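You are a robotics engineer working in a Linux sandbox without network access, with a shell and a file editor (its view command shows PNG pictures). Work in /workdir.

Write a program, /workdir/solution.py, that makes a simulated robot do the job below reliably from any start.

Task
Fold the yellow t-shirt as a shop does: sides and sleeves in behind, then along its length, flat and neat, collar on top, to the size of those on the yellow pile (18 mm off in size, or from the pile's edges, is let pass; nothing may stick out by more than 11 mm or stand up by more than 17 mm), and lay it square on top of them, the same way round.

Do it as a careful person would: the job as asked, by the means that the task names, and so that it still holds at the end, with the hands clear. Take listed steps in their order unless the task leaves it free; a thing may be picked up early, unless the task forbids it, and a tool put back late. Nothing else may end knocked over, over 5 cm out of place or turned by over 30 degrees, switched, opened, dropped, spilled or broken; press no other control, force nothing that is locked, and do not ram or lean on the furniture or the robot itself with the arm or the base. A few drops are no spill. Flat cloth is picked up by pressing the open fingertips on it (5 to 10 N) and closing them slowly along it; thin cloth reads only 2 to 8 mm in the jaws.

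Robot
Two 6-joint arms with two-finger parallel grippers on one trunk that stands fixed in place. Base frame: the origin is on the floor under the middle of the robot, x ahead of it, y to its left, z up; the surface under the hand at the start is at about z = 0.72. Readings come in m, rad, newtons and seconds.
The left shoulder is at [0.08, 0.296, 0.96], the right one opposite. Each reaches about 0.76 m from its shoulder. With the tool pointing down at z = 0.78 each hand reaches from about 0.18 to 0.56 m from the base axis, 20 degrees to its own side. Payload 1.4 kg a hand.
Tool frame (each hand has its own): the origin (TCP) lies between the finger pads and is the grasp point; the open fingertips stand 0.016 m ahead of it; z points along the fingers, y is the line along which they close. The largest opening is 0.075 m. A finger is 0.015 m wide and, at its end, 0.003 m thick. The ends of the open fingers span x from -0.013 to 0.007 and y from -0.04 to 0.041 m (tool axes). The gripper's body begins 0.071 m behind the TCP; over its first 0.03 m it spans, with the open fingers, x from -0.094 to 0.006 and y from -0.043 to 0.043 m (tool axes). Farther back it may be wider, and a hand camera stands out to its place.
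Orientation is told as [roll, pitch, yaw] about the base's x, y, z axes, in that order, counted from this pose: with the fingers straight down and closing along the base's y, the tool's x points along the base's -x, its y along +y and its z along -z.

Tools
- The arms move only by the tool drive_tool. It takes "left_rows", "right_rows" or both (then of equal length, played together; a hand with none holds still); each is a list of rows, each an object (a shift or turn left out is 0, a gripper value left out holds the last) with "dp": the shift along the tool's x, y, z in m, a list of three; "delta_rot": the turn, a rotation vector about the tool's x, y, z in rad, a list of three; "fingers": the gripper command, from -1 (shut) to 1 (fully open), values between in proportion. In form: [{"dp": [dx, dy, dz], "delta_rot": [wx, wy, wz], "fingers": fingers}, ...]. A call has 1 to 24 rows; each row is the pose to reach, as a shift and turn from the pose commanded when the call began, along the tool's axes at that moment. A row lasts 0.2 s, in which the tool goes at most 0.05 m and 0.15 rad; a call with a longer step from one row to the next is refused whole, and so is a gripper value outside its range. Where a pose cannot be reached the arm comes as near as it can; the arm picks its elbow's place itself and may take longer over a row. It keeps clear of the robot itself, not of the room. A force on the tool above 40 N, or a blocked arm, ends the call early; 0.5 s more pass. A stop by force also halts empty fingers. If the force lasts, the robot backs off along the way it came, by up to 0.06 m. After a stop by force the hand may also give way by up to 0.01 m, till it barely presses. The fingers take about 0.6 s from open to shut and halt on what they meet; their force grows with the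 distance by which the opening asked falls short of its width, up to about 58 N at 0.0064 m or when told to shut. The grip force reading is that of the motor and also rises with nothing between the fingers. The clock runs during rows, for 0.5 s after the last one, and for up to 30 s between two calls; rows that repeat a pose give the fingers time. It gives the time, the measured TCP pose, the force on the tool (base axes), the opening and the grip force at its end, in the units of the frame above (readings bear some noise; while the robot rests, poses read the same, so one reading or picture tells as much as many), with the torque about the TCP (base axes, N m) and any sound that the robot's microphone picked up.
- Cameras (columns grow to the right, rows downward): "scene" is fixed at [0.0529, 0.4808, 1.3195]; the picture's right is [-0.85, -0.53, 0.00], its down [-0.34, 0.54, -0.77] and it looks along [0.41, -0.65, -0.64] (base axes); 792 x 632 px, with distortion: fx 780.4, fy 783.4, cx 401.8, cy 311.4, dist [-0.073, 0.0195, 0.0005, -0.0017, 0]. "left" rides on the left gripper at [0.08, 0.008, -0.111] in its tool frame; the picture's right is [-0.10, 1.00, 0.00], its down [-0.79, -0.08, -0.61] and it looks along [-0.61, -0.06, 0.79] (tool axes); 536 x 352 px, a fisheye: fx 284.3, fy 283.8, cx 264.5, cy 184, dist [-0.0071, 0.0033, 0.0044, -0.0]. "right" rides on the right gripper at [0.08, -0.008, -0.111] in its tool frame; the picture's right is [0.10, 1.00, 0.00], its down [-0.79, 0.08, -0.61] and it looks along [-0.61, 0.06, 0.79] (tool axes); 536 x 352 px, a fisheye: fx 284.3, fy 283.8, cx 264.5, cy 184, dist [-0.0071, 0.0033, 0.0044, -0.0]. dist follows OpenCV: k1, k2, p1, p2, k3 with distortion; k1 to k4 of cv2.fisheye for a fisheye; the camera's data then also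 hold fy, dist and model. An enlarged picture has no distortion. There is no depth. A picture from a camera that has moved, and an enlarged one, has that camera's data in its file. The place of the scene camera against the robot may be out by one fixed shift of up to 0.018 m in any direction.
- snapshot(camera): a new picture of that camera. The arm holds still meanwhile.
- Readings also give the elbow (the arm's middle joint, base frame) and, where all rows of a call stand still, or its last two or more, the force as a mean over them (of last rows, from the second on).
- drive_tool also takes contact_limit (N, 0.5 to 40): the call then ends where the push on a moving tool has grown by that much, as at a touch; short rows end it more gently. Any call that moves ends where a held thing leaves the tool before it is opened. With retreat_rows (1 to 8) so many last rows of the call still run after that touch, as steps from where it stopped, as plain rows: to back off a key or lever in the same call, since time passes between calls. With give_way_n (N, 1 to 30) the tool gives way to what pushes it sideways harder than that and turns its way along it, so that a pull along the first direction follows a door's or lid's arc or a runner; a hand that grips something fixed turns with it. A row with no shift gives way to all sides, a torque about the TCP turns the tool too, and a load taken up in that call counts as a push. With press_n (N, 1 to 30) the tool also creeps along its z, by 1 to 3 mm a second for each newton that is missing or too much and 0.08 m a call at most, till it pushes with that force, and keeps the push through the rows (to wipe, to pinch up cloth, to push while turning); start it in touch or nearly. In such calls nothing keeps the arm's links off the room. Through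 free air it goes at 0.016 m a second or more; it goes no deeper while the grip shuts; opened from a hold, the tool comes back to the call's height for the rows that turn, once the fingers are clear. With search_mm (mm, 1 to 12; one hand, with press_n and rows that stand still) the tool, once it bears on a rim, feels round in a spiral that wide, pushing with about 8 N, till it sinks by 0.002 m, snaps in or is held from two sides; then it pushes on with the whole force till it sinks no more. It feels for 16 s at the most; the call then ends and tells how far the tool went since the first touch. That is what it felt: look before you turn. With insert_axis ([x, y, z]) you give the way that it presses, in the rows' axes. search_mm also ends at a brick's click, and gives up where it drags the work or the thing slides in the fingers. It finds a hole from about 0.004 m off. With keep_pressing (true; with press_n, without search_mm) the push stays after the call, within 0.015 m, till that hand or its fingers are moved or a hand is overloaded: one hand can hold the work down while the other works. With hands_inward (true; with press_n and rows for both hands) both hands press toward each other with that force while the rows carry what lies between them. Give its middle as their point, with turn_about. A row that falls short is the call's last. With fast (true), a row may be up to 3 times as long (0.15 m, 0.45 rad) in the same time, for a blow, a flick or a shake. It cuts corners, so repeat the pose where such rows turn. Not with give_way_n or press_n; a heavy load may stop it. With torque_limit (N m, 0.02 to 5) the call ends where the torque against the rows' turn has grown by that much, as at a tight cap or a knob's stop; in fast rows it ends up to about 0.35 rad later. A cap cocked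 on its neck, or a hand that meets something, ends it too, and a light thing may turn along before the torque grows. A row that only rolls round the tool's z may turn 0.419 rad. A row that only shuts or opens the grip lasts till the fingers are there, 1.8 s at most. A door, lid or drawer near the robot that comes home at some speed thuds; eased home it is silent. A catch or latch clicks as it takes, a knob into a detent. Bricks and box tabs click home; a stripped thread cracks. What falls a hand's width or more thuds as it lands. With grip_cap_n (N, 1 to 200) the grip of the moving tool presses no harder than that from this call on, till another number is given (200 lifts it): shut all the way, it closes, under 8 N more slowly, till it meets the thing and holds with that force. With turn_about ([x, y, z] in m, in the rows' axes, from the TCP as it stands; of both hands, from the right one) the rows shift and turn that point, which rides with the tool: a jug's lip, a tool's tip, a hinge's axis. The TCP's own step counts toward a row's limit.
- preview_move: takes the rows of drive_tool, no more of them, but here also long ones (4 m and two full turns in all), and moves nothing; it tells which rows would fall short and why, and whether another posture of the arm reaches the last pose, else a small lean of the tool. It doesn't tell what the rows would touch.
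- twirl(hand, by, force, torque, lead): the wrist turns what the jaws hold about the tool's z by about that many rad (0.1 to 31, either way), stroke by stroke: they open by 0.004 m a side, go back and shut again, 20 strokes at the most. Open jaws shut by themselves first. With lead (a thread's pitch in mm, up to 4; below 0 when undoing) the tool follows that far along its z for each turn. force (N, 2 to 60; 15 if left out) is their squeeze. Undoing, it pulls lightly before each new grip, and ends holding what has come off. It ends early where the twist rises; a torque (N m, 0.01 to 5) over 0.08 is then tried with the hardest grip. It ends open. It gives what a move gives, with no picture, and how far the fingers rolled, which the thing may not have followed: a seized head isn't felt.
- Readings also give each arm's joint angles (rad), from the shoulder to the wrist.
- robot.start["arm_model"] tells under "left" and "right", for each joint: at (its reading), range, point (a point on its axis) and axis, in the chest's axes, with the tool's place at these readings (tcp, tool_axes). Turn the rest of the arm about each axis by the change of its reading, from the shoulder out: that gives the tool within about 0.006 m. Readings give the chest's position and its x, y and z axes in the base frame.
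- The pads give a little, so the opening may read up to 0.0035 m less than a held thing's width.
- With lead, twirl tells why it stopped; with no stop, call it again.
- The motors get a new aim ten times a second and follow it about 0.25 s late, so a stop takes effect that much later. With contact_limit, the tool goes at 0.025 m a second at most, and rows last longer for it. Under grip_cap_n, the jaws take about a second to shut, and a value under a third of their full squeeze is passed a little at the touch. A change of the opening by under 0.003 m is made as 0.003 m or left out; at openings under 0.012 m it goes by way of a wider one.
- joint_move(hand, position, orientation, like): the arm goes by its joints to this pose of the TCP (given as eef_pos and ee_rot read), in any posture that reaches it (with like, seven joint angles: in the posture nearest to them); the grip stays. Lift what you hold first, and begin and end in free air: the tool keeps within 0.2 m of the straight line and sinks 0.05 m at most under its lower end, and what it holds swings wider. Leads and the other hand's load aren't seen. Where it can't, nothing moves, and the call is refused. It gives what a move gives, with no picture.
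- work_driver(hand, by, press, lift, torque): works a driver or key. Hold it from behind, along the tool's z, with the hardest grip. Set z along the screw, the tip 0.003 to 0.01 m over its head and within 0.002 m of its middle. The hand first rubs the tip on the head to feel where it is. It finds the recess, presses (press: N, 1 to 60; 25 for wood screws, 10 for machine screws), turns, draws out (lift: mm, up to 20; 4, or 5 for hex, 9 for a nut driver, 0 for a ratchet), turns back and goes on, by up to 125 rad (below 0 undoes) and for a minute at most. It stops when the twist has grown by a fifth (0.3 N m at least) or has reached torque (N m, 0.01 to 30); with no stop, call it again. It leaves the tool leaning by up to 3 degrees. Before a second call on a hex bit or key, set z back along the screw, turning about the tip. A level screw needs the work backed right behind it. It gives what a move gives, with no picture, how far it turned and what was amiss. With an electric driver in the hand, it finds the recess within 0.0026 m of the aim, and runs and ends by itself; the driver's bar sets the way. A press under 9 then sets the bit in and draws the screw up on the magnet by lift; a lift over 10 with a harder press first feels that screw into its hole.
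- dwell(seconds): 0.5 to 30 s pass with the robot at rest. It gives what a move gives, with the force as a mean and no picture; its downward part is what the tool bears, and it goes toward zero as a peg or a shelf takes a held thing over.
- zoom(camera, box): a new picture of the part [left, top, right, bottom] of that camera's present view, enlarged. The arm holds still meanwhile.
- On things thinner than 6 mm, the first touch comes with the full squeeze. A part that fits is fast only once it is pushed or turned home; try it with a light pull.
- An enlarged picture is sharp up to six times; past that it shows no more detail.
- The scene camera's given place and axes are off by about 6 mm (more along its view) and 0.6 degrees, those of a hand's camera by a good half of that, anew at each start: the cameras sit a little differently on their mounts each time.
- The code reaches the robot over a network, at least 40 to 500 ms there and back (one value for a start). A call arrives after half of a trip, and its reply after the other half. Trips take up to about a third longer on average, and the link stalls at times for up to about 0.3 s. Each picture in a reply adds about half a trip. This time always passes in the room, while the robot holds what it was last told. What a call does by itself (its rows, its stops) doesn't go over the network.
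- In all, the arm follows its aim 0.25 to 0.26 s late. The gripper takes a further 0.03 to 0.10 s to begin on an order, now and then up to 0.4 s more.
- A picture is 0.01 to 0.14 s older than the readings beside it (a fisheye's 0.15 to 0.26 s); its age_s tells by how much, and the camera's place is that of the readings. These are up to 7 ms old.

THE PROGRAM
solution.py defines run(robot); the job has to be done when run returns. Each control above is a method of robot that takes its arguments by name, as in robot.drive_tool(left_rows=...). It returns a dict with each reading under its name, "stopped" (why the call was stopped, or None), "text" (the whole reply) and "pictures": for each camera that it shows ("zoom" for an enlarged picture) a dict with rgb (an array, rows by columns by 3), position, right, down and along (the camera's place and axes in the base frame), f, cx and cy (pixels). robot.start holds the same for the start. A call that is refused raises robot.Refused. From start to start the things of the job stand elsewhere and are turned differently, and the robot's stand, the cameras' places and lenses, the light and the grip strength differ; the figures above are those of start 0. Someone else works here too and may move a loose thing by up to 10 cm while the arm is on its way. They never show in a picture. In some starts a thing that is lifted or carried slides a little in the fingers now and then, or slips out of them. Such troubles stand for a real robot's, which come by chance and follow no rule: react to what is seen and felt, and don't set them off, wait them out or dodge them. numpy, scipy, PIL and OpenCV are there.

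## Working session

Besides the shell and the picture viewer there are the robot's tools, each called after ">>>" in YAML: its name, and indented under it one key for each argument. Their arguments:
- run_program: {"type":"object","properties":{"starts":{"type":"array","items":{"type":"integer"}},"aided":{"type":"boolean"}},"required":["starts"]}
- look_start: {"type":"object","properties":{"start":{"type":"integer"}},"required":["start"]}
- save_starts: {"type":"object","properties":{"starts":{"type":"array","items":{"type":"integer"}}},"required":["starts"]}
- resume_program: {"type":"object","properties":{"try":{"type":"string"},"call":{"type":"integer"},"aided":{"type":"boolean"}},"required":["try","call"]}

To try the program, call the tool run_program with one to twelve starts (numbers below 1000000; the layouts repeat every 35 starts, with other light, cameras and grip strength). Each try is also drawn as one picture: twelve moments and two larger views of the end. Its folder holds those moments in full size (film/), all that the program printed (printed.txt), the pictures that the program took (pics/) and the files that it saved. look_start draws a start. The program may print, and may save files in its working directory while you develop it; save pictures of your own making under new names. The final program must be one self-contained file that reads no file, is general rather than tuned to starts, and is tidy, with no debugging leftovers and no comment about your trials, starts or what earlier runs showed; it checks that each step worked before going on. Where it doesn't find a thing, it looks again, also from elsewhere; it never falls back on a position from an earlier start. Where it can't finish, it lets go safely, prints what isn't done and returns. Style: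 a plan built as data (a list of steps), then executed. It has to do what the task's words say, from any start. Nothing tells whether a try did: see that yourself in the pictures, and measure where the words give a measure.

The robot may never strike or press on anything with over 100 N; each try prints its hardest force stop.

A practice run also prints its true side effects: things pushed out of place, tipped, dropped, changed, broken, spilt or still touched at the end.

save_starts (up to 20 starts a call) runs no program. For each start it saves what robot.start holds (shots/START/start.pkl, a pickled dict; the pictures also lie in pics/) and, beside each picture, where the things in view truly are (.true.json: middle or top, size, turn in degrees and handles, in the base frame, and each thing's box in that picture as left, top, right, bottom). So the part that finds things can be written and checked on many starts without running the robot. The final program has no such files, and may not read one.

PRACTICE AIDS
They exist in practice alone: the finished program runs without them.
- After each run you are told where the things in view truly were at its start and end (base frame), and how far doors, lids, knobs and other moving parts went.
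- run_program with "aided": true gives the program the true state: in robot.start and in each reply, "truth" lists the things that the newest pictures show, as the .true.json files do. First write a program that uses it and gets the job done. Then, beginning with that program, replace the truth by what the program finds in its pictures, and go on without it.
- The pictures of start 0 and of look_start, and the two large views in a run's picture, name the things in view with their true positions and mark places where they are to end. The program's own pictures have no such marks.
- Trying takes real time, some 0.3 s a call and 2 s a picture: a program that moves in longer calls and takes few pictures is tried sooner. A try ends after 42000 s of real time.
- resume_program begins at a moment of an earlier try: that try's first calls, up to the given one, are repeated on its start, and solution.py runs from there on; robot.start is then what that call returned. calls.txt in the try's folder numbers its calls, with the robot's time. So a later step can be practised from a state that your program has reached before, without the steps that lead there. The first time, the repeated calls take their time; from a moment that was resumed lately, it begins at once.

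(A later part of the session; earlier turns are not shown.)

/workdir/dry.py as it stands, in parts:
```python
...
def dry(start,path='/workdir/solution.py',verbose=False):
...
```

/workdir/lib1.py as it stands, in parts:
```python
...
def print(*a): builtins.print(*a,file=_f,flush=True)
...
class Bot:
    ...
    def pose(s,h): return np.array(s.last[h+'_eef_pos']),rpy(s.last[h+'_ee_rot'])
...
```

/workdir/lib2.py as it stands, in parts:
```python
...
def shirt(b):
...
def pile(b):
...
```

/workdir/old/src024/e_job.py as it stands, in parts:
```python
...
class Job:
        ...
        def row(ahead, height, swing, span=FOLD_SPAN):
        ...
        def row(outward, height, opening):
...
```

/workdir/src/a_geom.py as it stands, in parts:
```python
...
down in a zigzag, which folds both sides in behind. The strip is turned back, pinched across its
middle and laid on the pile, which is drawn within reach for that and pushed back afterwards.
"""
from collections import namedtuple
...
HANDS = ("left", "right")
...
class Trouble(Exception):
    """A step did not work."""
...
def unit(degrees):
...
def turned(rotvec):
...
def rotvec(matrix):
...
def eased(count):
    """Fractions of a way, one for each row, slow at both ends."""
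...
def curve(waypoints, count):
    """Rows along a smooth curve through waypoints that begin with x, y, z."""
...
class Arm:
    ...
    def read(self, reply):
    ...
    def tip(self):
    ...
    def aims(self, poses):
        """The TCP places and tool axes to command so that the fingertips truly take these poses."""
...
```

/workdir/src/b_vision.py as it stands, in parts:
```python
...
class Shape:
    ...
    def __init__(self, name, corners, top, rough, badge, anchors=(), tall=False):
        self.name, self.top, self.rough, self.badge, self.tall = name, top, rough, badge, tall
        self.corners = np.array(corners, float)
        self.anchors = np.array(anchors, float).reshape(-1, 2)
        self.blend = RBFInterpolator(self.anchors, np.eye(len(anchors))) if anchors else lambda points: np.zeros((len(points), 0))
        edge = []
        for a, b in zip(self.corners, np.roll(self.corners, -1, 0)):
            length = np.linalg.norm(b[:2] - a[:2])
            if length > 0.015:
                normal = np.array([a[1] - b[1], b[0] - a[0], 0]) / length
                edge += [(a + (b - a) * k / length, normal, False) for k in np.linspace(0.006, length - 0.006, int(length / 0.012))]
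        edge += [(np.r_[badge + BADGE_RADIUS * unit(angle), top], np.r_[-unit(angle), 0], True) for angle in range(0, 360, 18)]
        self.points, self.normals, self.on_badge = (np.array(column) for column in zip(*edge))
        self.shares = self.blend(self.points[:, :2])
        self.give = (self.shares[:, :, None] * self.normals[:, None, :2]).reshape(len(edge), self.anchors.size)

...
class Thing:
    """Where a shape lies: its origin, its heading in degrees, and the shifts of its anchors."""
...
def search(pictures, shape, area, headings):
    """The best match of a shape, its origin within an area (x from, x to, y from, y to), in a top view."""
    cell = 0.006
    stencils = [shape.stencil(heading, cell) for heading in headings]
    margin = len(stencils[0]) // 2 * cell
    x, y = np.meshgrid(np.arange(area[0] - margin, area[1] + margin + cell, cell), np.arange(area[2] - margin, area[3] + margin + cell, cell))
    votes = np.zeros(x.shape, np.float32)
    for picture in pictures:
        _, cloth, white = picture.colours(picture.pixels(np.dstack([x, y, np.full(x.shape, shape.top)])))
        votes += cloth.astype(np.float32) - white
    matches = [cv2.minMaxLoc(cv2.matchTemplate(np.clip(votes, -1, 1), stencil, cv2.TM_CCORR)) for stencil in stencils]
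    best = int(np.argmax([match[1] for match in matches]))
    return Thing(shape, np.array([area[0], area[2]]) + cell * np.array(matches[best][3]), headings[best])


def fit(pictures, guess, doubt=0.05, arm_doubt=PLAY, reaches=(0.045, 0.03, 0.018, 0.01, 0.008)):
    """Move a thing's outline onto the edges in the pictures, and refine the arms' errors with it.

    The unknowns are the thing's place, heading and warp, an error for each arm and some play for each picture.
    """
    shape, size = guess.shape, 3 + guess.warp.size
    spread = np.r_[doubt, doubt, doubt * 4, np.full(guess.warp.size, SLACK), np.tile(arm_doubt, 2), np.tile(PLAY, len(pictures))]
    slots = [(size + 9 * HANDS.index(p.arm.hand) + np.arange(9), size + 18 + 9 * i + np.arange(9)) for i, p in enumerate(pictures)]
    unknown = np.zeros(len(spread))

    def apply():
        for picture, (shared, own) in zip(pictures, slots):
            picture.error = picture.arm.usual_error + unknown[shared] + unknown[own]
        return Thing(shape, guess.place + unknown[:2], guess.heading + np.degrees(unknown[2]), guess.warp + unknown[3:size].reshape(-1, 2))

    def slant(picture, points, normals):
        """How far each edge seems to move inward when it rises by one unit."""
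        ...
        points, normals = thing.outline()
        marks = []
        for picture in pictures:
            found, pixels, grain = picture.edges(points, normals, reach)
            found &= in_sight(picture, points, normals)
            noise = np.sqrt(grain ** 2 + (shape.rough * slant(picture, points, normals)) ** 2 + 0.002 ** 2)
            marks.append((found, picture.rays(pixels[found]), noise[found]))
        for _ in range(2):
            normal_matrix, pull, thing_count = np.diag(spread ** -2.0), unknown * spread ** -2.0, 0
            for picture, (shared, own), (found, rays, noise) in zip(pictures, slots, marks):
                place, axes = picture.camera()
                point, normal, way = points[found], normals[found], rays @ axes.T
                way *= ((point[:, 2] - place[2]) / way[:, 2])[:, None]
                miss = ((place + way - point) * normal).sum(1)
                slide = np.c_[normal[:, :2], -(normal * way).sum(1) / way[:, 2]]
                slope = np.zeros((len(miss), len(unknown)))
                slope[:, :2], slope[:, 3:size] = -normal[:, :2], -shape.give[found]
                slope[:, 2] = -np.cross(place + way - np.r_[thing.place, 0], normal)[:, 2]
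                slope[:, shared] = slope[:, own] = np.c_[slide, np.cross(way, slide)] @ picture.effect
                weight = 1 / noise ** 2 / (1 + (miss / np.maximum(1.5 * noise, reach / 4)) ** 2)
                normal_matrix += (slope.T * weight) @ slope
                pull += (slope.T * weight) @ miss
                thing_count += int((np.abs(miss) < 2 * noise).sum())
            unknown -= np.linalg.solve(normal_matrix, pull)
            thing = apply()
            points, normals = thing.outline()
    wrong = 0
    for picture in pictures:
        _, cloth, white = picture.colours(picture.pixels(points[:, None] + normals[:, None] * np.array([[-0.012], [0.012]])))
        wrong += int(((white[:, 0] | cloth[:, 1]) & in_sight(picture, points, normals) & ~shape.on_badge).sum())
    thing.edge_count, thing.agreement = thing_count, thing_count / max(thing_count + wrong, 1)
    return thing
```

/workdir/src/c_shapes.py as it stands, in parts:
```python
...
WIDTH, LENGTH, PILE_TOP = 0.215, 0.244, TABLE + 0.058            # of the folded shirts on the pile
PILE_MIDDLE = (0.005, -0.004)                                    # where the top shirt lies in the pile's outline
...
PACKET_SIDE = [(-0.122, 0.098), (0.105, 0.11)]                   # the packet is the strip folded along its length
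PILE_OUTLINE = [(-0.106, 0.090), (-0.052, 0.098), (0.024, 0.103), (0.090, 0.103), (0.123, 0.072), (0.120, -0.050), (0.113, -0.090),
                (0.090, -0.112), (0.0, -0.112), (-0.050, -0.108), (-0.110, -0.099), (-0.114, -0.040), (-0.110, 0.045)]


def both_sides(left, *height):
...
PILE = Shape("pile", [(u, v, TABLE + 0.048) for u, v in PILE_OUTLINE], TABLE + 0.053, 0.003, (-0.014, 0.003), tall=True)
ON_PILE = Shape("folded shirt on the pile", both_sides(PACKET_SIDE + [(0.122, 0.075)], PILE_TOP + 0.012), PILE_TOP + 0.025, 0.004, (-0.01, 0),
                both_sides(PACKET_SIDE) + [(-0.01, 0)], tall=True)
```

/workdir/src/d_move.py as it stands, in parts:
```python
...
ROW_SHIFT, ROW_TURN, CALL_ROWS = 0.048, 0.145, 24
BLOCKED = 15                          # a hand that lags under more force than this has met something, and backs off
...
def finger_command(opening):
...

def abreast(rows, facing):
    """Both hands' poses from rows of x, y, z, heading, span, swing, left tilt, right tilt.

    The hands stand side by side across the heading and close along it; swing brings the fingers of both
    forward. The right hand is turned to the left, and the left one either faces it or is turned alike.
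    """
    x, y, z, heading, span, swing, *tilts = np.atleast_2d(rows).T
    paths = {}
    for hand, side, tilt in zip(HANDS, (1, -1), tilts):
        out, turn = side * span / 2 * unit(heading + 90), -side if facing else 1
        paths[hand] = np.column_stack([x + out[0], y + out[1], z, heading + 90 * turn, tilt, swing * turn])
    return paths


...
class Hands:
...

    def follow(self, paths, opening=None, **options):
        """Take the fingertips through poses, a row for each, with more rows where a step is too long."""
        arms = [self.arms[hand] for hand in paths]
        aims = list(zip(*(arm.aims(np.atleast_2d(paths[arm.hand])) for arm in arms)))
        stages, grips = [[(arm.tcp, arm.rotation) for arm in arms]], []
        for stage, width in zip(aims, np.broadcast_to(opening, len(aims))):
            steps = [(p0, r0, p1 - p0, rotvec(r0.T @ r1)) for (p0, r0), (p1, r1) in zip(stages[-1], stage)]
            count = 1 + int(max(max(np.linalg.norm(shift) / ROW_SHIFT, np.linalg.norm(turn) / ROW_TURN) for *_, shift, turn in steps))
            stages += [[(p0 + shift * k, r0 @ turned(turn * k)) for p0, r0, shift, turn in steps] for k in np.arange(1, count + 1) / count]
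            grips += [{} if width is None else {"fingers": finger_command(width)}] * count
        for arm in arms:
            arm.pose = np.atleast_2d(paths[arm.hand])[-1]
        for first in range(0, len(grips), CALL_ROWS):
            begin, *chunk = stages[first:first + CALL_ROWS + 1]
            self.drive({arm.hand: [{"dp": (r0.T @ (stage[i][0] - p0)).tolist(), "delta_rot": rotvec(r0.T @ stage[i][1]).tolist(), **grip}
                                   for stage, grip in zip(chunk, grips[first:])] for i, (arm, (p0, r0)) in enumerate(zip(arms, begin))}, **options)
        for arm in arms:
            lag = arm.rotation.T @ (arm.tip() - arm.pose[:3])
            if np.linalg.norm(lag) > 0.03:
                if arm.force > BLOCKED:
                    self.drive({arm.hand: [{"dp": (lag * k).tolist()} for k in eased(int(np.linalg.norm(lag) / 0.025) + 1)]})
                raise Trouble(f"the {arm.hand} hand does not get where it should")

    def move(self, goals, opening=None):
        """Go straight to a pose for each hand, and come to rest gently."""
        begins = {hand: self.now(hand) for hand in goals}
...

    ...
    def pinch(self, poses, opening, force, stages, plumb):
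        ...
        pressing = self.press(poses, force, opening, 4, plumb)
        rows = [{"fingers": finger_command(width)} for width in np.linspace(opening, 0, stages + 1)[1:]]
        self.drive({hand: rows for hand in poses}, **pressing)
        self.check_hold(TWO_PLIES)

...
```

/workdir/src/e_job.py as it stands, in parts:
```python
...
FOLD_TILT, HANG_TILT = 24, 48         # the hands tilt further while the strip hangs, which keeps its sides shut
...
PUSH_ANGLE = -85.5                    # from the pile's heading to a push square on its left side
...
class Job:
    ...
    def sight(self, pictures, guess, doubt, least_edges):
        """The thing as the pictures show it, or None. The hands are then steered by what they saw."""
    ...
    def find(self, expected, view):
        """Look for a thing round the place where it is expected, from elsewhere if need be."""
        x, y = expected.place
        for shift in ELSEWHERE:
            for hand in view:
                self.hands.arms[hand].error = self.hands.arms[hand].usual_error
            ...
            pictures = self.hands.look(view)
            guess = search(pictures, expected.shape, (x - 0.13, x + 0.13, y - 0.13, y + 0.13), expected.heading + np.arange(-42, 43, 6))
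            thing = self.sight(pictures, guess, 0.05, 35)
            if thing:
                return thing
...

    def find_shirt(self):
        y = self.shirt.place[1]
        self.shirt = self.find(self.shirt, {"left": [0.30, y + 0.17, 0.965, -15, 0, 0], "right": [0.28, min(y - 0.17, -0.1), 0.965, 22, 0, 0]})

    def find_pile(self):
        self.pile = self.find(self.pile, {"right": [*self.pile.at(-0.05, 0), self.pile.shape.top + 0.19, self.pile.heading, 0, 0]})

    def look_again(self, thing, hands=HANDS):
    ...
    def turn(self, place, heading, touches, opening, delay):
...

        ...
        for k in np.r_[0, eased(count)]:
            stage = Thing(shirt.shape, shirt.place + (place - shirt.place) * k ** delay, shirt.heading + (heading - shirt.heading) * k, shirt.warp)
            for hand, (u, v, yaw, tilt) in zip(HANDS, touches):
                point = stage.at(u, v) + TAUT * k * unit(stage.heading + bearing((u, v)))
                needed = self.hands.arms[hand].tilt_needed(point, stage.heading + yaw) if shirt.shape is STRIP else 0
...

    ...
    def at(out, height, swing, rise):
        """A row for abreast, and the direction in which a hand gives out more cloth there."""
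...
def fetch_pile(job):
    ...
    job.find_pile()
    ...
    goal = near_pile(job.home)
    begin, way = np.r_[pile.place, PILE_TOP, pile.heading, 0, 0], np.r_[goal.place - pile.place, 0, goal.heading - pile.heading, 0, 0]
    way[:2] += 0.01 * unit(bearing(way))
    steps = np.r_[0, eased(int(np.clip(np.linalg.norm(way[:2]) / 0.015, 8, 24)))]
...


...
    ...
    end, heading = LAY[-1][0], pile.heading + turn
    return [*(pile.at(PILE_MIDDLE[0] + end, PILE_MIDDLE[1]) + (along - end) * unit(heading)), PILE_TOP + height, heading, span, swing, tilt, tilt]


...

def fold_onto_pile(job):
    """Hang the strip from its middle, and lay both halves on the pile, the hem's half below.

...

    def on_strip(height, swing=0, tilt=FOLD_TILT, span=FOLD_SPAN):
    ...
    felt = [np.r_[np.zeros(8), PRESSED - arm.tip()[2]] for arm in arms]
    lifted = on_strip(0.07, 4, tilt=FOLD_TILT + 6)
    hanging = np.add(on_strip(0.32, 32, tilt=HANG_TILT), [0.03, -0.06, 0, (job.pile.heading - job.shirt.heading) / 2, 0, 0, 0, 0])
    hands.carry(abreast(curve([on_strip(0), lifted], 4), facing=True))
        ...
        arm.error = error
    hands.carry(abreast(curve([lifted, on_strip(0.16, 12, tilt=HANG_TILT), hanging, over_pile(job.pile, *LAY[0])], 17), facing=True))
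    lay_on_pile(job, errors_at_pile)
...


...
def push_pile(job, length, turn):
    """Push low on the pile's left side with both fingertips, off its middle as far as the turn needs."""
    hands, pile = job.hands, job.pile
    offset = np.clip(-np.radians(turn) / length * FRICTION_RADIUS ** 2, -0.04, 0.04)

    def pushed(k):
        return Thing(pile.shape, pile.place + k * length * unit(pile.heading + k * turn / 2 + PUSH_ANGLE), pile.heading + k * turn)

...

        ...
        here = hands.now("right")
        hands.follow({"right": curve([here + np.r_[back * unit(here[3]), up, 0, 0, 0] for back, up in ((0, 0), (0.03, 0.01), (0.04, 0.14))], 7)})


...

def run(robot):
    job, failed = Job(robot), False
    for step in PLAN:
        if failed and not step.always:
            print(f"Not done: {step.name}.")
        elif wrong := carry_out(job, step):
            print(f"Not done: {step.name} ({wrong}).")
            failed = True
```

```bash
cd /workdir; cp solution.py tmp/before_tidy.py; python - <<'E'
def sub(path,*pairs):
    s=open(path).read()
    for a,b in pairs:
        assert s.count(a)==1,(a,s.count(a)); s=s.replace(a,b)
    open(path,'w').write(s)
sub('src/a_geom.py',
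('''middle and laid on the pile, which is drawn within reach for that and pushed back afterwards.
''','''middle and laid on the pile, again if it comes to lie askew. The pile is drawn within reach of both
hands for that, and pushed back to its place afterwards.
'''))
sub('src/b_vision.py',
('''                edge += [(a + (b - a) * k / length, normal, False) for k in np.linspace(0.006, length - 0.006, int(length / 0.012))]
''','''                places = np.linspace(0.006, length - 0.006, int(length / 0.012))
                edge += [(a + (b - a) * k / length, normal, False) for k in places]
'''),
('''    x, y = np.meshgrid(np.arange(area[0] - margin, area[1] + margin + cell, cell), np.arange(area[2] - margin, area[3] + margin + cell, cell))
''','''    x, y = np.meshgrid(*(np.arange(low - margin, high + margin + cell, cell) for low, high in (area[:2], area[2:])))
'''),
('''    slots = [(size + 9 * HANDS.index(p.arm.hand) + np.arange(9), size + 18 + 9 * i + np.arange(9)) for i, p in enumerate(pictures)]
''','''    slots = [(size + 9 * HANDS.index(picture.arm.hand) + np.arange(9), size + 18 + 9 * i + np.arange(9))
             for i, picture in enumerate(pictures)]
'''),
('''        return Thing(shape, guess.place + unknown[:2], guess.heading + np.degrees(unknown[2]), guess.warp + unknown[3:size].reshape(-1, 2))
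''','''        warp = guess.warp + unknown[3:size].reshape(-1, 2)
        return Thing(shape, guess.place + unknown[:2], guess.heading + np.degrees(unknown[2]), warp)
'''),
('normal_matrix, pull, thing_count = ','normal_matrix, pull, matched = '),('thing_count += int','matched += int'),
('= thing_count, thing_count / max(thing_count + wrong, 1)','= matched, matched / max(matched + wrong, 1)'))
sub('src/c_shapes.py',
('''PILE_OUTLINE = [(-0.106, 0.090), (-0.052, 0.098), (0.024, 0.103), (0.090, 0.103), (0.123, 0.072), (0.120, -0.050), (0.113, -0.090),
                (0.090, -0.112), (0.0, -0.112), (-0.050, -0.108), (-0.110, -0.099), (-0.114, -0.040), (-0.110, 0.045)]
''','''PILE_OUTLINE = [(-0.106, 0.090), (-0.052, 0.098), (0.024, 0.103), (0.090, 0.103), (0.123, 0.072),
                (0.120, -0.050), (0.113, -0.090), (0.090, -0.112), (0.0, -0.112), (-0.050, -0.108),
                (-0.110, -0.099), (-0.114, -0.040), (-0.110, 0.045)]
'''),
('''PILE_TOP + 0.012), PILE_TOP + 0.025, 0.004, (-0.01, 0),
                both_sides''','''PILE_TOP + 0.012),
                PILE_TOP + 0.025, 0.004, (-0.01, 0), both_sides'''))
s=open('src/d_move.py').read()
a=s.index('    def follow(self'); b=s.index('    def move(self')
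s=s[:a]+'''    def follow(self, paths, opening=None, **options):
        """Take the fingertips through poses, a row for each, with more rows where a step is too long."""
        arms = [self.arms[hand] for hand in paths]
        grip = {} if opening is None else {"fingers": finger_command(opening)}
        stages = [[(arm.tcp, arm.rotation) for arm in arms]]
        for stage in zip(*(arm.aims(np.atleast_2d(paths[arm.hand])) for arm in arms)):
            stages += short_steps(stages[-1], stage)
        for arm in arms:
            arm.pose = np.atleast_2d(paths[arm.hand])[-1]
        for first in range(0, len(stages) - 1, CALL_ROWS):
            begin, *chunk = stages[first:first + CALL_ROWS + 1]
            self.drive({arm.hand: [row(begin[i], stage[i]) | grip for stage in chunk] for i, arm in enumerate(arms)}, **options)
        for arm in arms:
            lag = arm.rotation.T @ (arm.tip() - arm.pose[:3])
            if np.linalg.norm(lag) > 0.03:
                if arm.force > BLOCKED:
                    self.drive({arm.hand: [{"dp": (lag * k).tolist()} for k in eased(int(np.linalg.norm(lag) / 0.025) + 1)]})
                raise Trouble(f"the {arm.hand} hand does not get where it should")

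'''+s[b:]
s=s.replace('''def abreast(rows, facing):''','''def row(begin, aim):
    """The row that takes a tool from one TCP place and tool axes to another."""
    return {"dp": (begin[1].T @ (aim[0] - begin[0])).tolist(), "delta_rot": rotvec(begin[1].T @ aim[1]).tolist()}


def short_steps(begins, aims):
    """The stages by which each tool gets to its aim, none of them too far from the last for a row."""
    ways = [(p0, r0, p1 - p0, rotvec(r0.T @ r1)) for (p0, r0), (p1, r1) in zip(begins, aims)]
    count = 1 + int(max(max(np.linalg.norm(shift) / ROW_SHIFT, np.linalg.norm(turn) / ROW_TURN) for *_, shift, turn in ways))
    return [[(p0 + shift * k, r0 @ turned(turn * k)) for p0, r0, shift, turn in ways] for k in np.arange(1, count + 1) / count]


def abreast(rows, facing):''')
s=s.replace('''        rows = [{"fingers": finger_command(width)} for width''','''        rows = [{"fingers": finger_command(width)} for width''')
open('src/d_move.py','w').write(s)
sub('src/e_job.py',
('''            guess = search(pictures, expected.shape, (x - 0.13, x + 0.13, y - 0.13, y + 0.13), expected.heading + np.arange(-42, 43, 6))
            thing = self.sight(pictures, guess, 0.05, 35)
''','''            thing = self.sight(pictures, search(pictures, expected.shape, area, headings), 0.05, 35)
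'''),
('''        x, y = expected.place
''','''        x, y = expected.place
        area, headings = (x - 0.13, x + 0.13, y - 0.13, y + 0.13), expected.heading + np.arange(-42, 43, 6)
'''),
('''        self.shirt = self.find(self.shirt, {"left": [0.30, y + 0.17, 0.965, -15, 0, 0], "right": [0.28, min(y - 0.17, -0.1), 0.965, 22, 0, 0]})
''','''        self.shirt = self.find(self.shirt, {"left": [0.30, y + 0.17, 0.965, -15, 0, 0],
                                            "right": [0.28, min(y - 0.17, -0.1), 0.965, 22, 0, 0]})
'''),
('''        self.pile = self.find(self.pile, {"right": [*self.pile.at(-0.05, 0), self.pile.shape.top + 0.19, self.pile.heading, 0, 0]})
''','''        pile = self.pile
        self.pile = self.find(pile, {"right": [*pile.at(-0.05, 0), pile.shape.top + 0.19, pile.heading, 0, 0]})
'''),
('''            stage = Thing(shirt.shape, shirt.place + (place - shirt.place) * k ** delay, shirt.heading + (heading - shirt.heading) * k, shirt.warp)
''','''            stage = Thing(shirt.shape, shirt.place + (place - shirt.place) * k ** delay,
                          shirt.heading + (heading - shirt.heading) * k, shirt.warp)
'''),
('''    begin, way = np.r_[pile.place, PILE_TOP, pile.heading, 0, 0], np.r_[goal.place - pile.place, 0, goal.heading - pile.heading, 0, 0]
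''','''    begin = np.r_[pile.place, PILE_TOP, pile.heading, 0, 0]
    way = np.r_[goal.place, PILE_TOP, goal.heading, 0, 0] - begin
'''),
('''    return [*(pile.at(PILE_MIDDLE[0] + end, PILE_MIDDLE[1]) + (along - end) * unit(heading)), PILE_TOP + height, heading, span, swing, tilt, tilt]
''','''    place = pile.at(PILE_MIDDLE[0] + end, PILE_MIDDLE[1]) + (along - end) * unit(heading)
    return [*place, PILE_TOP + height, heading, span, swing, tilt, tilt]
'''),
('''    lifted = on_strip(0.07, 4, tilt=FOLD_TILT + 6)
''','''    lifted, rising = on_strip(0.07, 4, tilt=FOLD_TILT + 6), on_strip(0.16, 12, tilt=HANG_TILT)
'''),
('''curve([lifted, on_strip(0.16, 12, tilt=HANG_TILT), hanging,''','''curve([lifted, rising, hanging,'''),
('''        return Thing(pile.shape, pile.place + k * length * unit(pile.heading + k * turn / 2 + PUSH_ANGLE), pile.heading + k * turn)
''','''        shift = k * length * unit(pile.heading + k * turn / 2 + PUSH_ANGLE)
        return Thing(pile.shape, pile.place + shift, pile.heading + k * turn)
'''),
('''        hands.follow({"right": curve([here + np.r_[back * unit(here[3]), up, 0, 0, 0] for back, up in ((0, 0), (0.03, 0.01), (0.04, 0.14))], 7)})
''','''        retreat = [here + np.r_[back * unit(here[3]), up, 0, 0, 0] for back, up in ((0, 0), (0.03, 0.01), (0.04, 0.14))]
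        hands.follow({"right": curve(retreat, 7)})
'''),
('''    hands, pile = job.hands, job.pile
    offset''','''    hands, pile = job.hands, job.pile
    offset'''),
('''def fold_onto_pile(job):''','''def fold_onto_pile(job):'''))
E
python build.py; cat > cmp.py <<'E'
"""same calls from two programs in the dry run?"""
import dry,sys,numpy as np,io,contextlib,re
def calls(path,s):
    src=open(path).read()+'''
_r=run
def run(robot):
    import builtins
    d=robot.drive_tool; builtins.CALLS=[]
    def drive(**a): builtins.CALLS.append(a); return d(**a)
    robot.drive_tool=drive; _r(robot)
'''
    open('/workdir/tmp/c.py','w').write(src); dry.dry(s,'/workdir/tmp/c.py'); import builtins; return builtins.CALLS
num=lambda c:np.array([float(x) for x in re.findall(r'-?\d+\.?\d*(?:e-?\d+)?',repr(c).replace('np.float64',''))])
for s in (5,26,13):
    A,B=calls(sys.argv[1],s),calls(sys.argv[2],s); print(len(A),len(B),max(np.abs(num(a)-num(b)).max() for a,b in zip(A,B)))
E
python cmp.py /workdir/tmp/before_tidy.py /workdir/solution.py; awk 'length>130' solution.py; wc -l solution.py; sed -n '/^class Job/,$p' solution.py | sed -n '/^def fetch_pile/,$p'
```

```text
5 clock 172 cpu 2.7
5 clock 172 cpu 2.2
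69 69 0.0
26 clock 167 cpu 2.2
26 clock 167 cpu 2.2
66 66 0.0
13 clock 186 cpu 2.5
13 clock 186 cpu 2.4
73 73 0.0
994 solution.py
def fetch_pile(job):
    """Press on the middle of the pile and draw it."""
    job.find_pile()
    pile = job.pile
    job.hands.move({"right": [*pile.at(-0.02, 0), PILE_TOP + 0.09, pile.heading, 0, 0]})
    if np.linalg.norm(job.look_again(pile, ["right"]).place - pile.place) > 0.025:
        raise Trouble("the pile has been moved")
    job.home = job.home or pile
    goal = near_pile(job.home)
    begin = np.r_[pile.place, PILE_TOP, pile.heading, 0, 0]
    way = np.r_[goal.place, PILE_TOP, goal.heading, 0, 0] - begin
    way[:2] += 0.01 * unit(bearing(way))
    steps = np.r_[0, eased(int(np.clip(np.linalg.norm(way[:2]) / 0.015, 8, 24)))]
    job.hands.slide({"right": begin + steps[:, None] * way}, 10, WIDE)
    job.pile = goal


def pile_is_near(job):
    job.find_pile()
    job.bare_pile, goal = job.pile, near_pile(job.home)
    if np.linalg.norm(job.pile.place - goal.place) > 0.02 or abs(job.pile.heading - goal.heading) > 7:
        raise Trouble("the pile is not within reach of both hands")


def over_pile(pile, along, height, swing=0, tilt=FOLD_TILT, span=FOLD_SPAN, turn=0):
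    """A row for abreast, on the pile's middle line or on one that is turned about the place where the hands end."""
    end, heading = LAY[-1][0], pile.heading + turn
    place = pile.at(PILE_MIDDLE[0] + end, PILE_MIDDLE[1]) + (along - end) * unit(heading)
    return [*place, PILE_TOP + height, heading, span, swing, tilt, tilt]


def collar_skew(job, errors):
    """How far the collar end lies to the pile's left. Each hand sees its own side while it still holds the fold."""
    u, v = np.meshgrid(np.arange(0.085, 0.111, 0.005), np.arange(0.05, 0.15, SKEW_STEP), indexing="ij")
    axes, middle, skew = turned([0, 0, np.radians(job.pile.heading)]), np.r_[job.pile.at(*PILE_MIDDLE), PILE_TOP + 0.012], 0
    for picture, error, side in zip(job.hands.look(), errors, (1, -1)):
        picture.error = error
        tint, _, white = picture.colours(picture.pixels(middle + np.dstack([u, side * v, 0 * u]) @ axes.T))
        skew += side * SKEW_STEP / 2 * ((tint > 0) & ~white).sum(1).max()
    return skew - SKEW_BIAS


def lay_on_pile(job, errors):
    """Lay the hanging strip down from the pile's far end. If it comes to lie askew, lift it and lay it again, turned."""
    hands, turn = job.hands, 0
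    lay = [over_pile(job.pile, *waypoint) for waypoint in LAY]
    for tries_left in reversed(range(TRIES)):
        hands.carry(abreast(curve(lay[:3], 10), facing=True))
        hands.follow(abreast(curve(lay[2:], 10), facing=True))
        if not tries_left or hands.loaded() < 2:
            break
        skew = collar_skew(job, errors)
        better = np.clip(turn - np.degrees(skew / LENGTH), -MOST_TURN, MOST_TURN)
        if abs(better - turn) < LEAST_TURN:
            break
        back, turn = [lay[-1], lay[3], lay[2]], better
        lay = [over_pile(job.pile, *waypoint, turn=turn) for waypoint in LAY]
        hands.carry(abreast(curve([*back, lay[0]], 15), facing=True))


def fold_onto_pile(job):
    """Hang the strip from its middle, and lay both halves on the pile, the hem's half below.

    Both are looked at from the same pose of the hands, so that the cameras' errors cancel."""
    if job.attempt:
        job.find_shirt()
        pile_is_near(job)
    hands, arms = job.hands, job.hands.arms.values()

    def on_strip(height, swing=0, tilt=FOLD_TILT, span=FOLD_SPAN):
        point, heading = job.strip_axis()
        return [*(point + (FOLD_AT - BADGE) * unit(heading)), STRIP.top + height, heading, span, swing, tilt, tilt]

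    hands.move(abreast(over_pile(job.pile, -0.03, **FOLD_VIEW), facing=True), FOLD_OPENING)
    job.pile = job.look_again(job.pile)
    errors_at_pile = [arm.error for arm in arms]
    hands.move(abreast(on_strip(**FOLD_VIEW), facing=True))
    job.shirt = job.look_again(job.shirt)
    hands.move(abreast(on_strip(0.04), facing=True))
    job.pinch(abreast(on_strip(0), facing=True), FOLD_OPENING, 12, plumb=True)
    felt = [np.r_[np.zeros(8), PRESSED - arm.tip()[2]] for arm in arms]
    lifted, rising = on_strip(0.07, 4, tilt=FOLD_TILT + 6), on_strip(0.16, 12, tilt=HANG_TILT)
    hanging = np.add(on_strip(0.32, 32, tilt=HANG_TILT), [0.03, -0.06, 0, (job.pile.heading - job.shirt.heading) / 2, 0, 0, 0, 0])
    hands.carry(abreast(curve([on_strip(0), lifted], 4), facing=True))
    for arm, error in zip(arms, np.add(errors_at_pile, felt)):
        arm.error = error
    hands.carry(abreast(curve([lifted, rising, hanging, over_pile(job.pile, *LAY[0])], 17), facing=True))
    lay_on_pile(job, errors_at_pile)
    job.pile = Thing(ON_PILE, job.bare_pile.at(*PILE_MIDDLE), job.bare_pile.heading)


def hands_are_down(job):
    if any(arm.tip()[2] > PILE_TOP + 0.04 for arm in job.hands.arms.values()):
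        raise Trouble("the hands have not come down on the pile")


def leave_shirt(job):
    if not job.attempt:
        job.hands.release(-0.012 * unit(job.pile.heading), 0.04)
    job.hands.move({"left": PARKED, "right": [*job.pile.at(-0.05, -0.06), 0.98, job.pile.heading + 20, 0, 0]}, WIDE)


def shirt_is_on_pile(job):
    """Each edge of the folded shirt lies on the pile's, as far as the camera can tell."""
    aim = job.pile
    job.find_pile()
    shifts = np.array([job.pile.at(*corner) - aim.at(*corner) for corner in both_sides(PACKET_SIDE)])
    job.pile = job.pile.riding_on(job.bare_pile)
    off = max(abs((shifts[i] + shifts[i - 1]) @ unit(aim.heading + 90 * i)) / 2 for i in range(4))
    if off > TOLERANCE + SLACK:
        raise Trouble(f"an edge of the folded shirt lies {off * 1000:.0f} mm from the pile's")


def next_push(pile, home):
    """The length and turn of the first of the two pushes that bring the pile nearest home; 0 when it is there."""
    length, turn = PUSHES.T
    effort = 0.7 * (length > 0) + turn ** 2 / np.maximum(length, 0.01) / 4000
    first = length * unit(pile.heading + turn / 2 + PUSH_ANGLE)
    second = length * unit(pile.heading + turn[:, None] + turn / 2 + PUSH_ANGLE)
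    miss = (pile.place - home.place)[:, None, None] + first[:, :, None] + second
    askew = pile.heading - home.heading + turn[:, None] + turn
    costs = (miss ** 2).sum(0) / 0.011 ** 2 + (askew / 8) ** 2 + effort[:, None] + effort
    one, two = PUSHES[list(np.unravel_index(costs.argmin(), costs.shape))]
    return one if one[0] else two


def push_pile(job, length, turn):
    """Push low on the pile's left side with both fingertips, off its middle as far as the turn needs."""
    hands, pile = job.hands, job.pile
    offset = np.clip(-np.radians(turn) / length * FRICTION_RADIUS ** 2, -0.04, 0.04)

    def pushed(k):
        shift = k * length * unit(pile.heading + k * turn / 2 + PUSH_ANGLE)
        return Thing(pile.shape, pile.place + shift, pile.heading + k * turn)

    def beside(stage, gap=0.0, height=PUSH_HEIGHT + 0.0015 * job.attempt):
        yaw = stage.heading + PUSH_ANGLE + 180
        return [*(stage.place + (WIDTH / 2 + gap) * unit(yaw) + offset * unit(yaw - 90)), TABLE + height, yaw, PUSH_TILT, 0]

    hands.move({"right": beside(pile, 0.04, 0.15)}, WIDE)
    hands.move({"right": beside(pile, 0.04)})
    job.pile = pushed(1)
    try:
        hands.move({"right": beside(pile, 0.012)})
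        stages = 1 + int(max(length / PUSH_STAGE, abs(turn) / 12))
        for stage in range(stages):
            hands.follow({"right": [beside(pushed(k)) for k in (stage + eased(5)) / stages]})
    finally:
        here = hands.now("right")
        retreat = [here + np.r_[back * unit(here[3]), up, 0, 0, 0] for back, up in ((0, 0), (0.03, 0.01), (0.04, 0.14))]
        hands.follow({"right": curve(retreat, 7)})


def return_pile(job):
    """Push the pile home by stages, looking after each."""
    if not job.home:
        return
    job.hands.move({"left": PARKED})
    if job.attempt or job.pile.shape is PILE:
        job.find_pile()
    for _ in range(4):
        length, turn = next_push(job.pile, job.home)
        if not length:
            break
        push_pile(job, length, turn)
        job.find_pile()


def pile_is_home(job):
    if job.home and (np.linalg.norm(job.home.place - job.pile.place) > 0.04 or abs(job.home.heading - job.pile.heading) > 25):
        raise Trouble("the pile is not back in its place")


# ---------------------------------------------------------------- the plan
# once: the step cannot be done over when its moves have run through. always: it is done even after a failure.

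Step = namedtuple("Step", "name action check once always", defaults=(False, False))

PLAN = [
    Step("find the shirt and the pile", survey, pile_is_seen),
    Step("turn the shirt within reach of both hands", turn_shirt, side_is_in_reach),
    Step("fold the sides and sleeves in behind", fold_sides, sides_are_in, once=True),
    Step("turn the shirt back", turn_strip, strip_is_ahead),
    Step("draw the pile within reach", fetch_pile, pile_is_near),
    Step("fold the shirt along its length, square on the pile", fold_onto_pile, hands_are_down, once=True),
    Step("leave it lying square on the pile, the hands clear", leave_shirt, shirt_is_on_pile, once=True),
    Step("push the pile back to its place", return_pile, pile_is_home, always=True),
]


def carry_out(job, step):
    """Do a step till its check passes. Gives what is wrong in the end, or None."""
    for job.attempt in range(TRIES):
        ran_through = False
        try:
            step.action(job)
            ran_through = True
            step.check(job)
            return None
        except Trouble as trouble:
            wrong = trouble
        if not ran_through or job.hands.loaded():
            job.let_go()
        if ran_through and step.once:
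            break
    return wrong


def run(robot):
    job, failed = Job(robot), False
    for step in PLAN:
        if failed and not step.always:
            print(f"Not done: {step.name}.")
        elif wrong := carry_out(job, step):
            print(f"Not done: {step.name} ({wrong}).")
            failed = True
```

```bash
cd /workdir; python build.py; grep -c "development only" solution.py; mkdir -p old/src042; cp src/*.py old/src042/; cp solution.py old/solution042.py
```

```text
0
```

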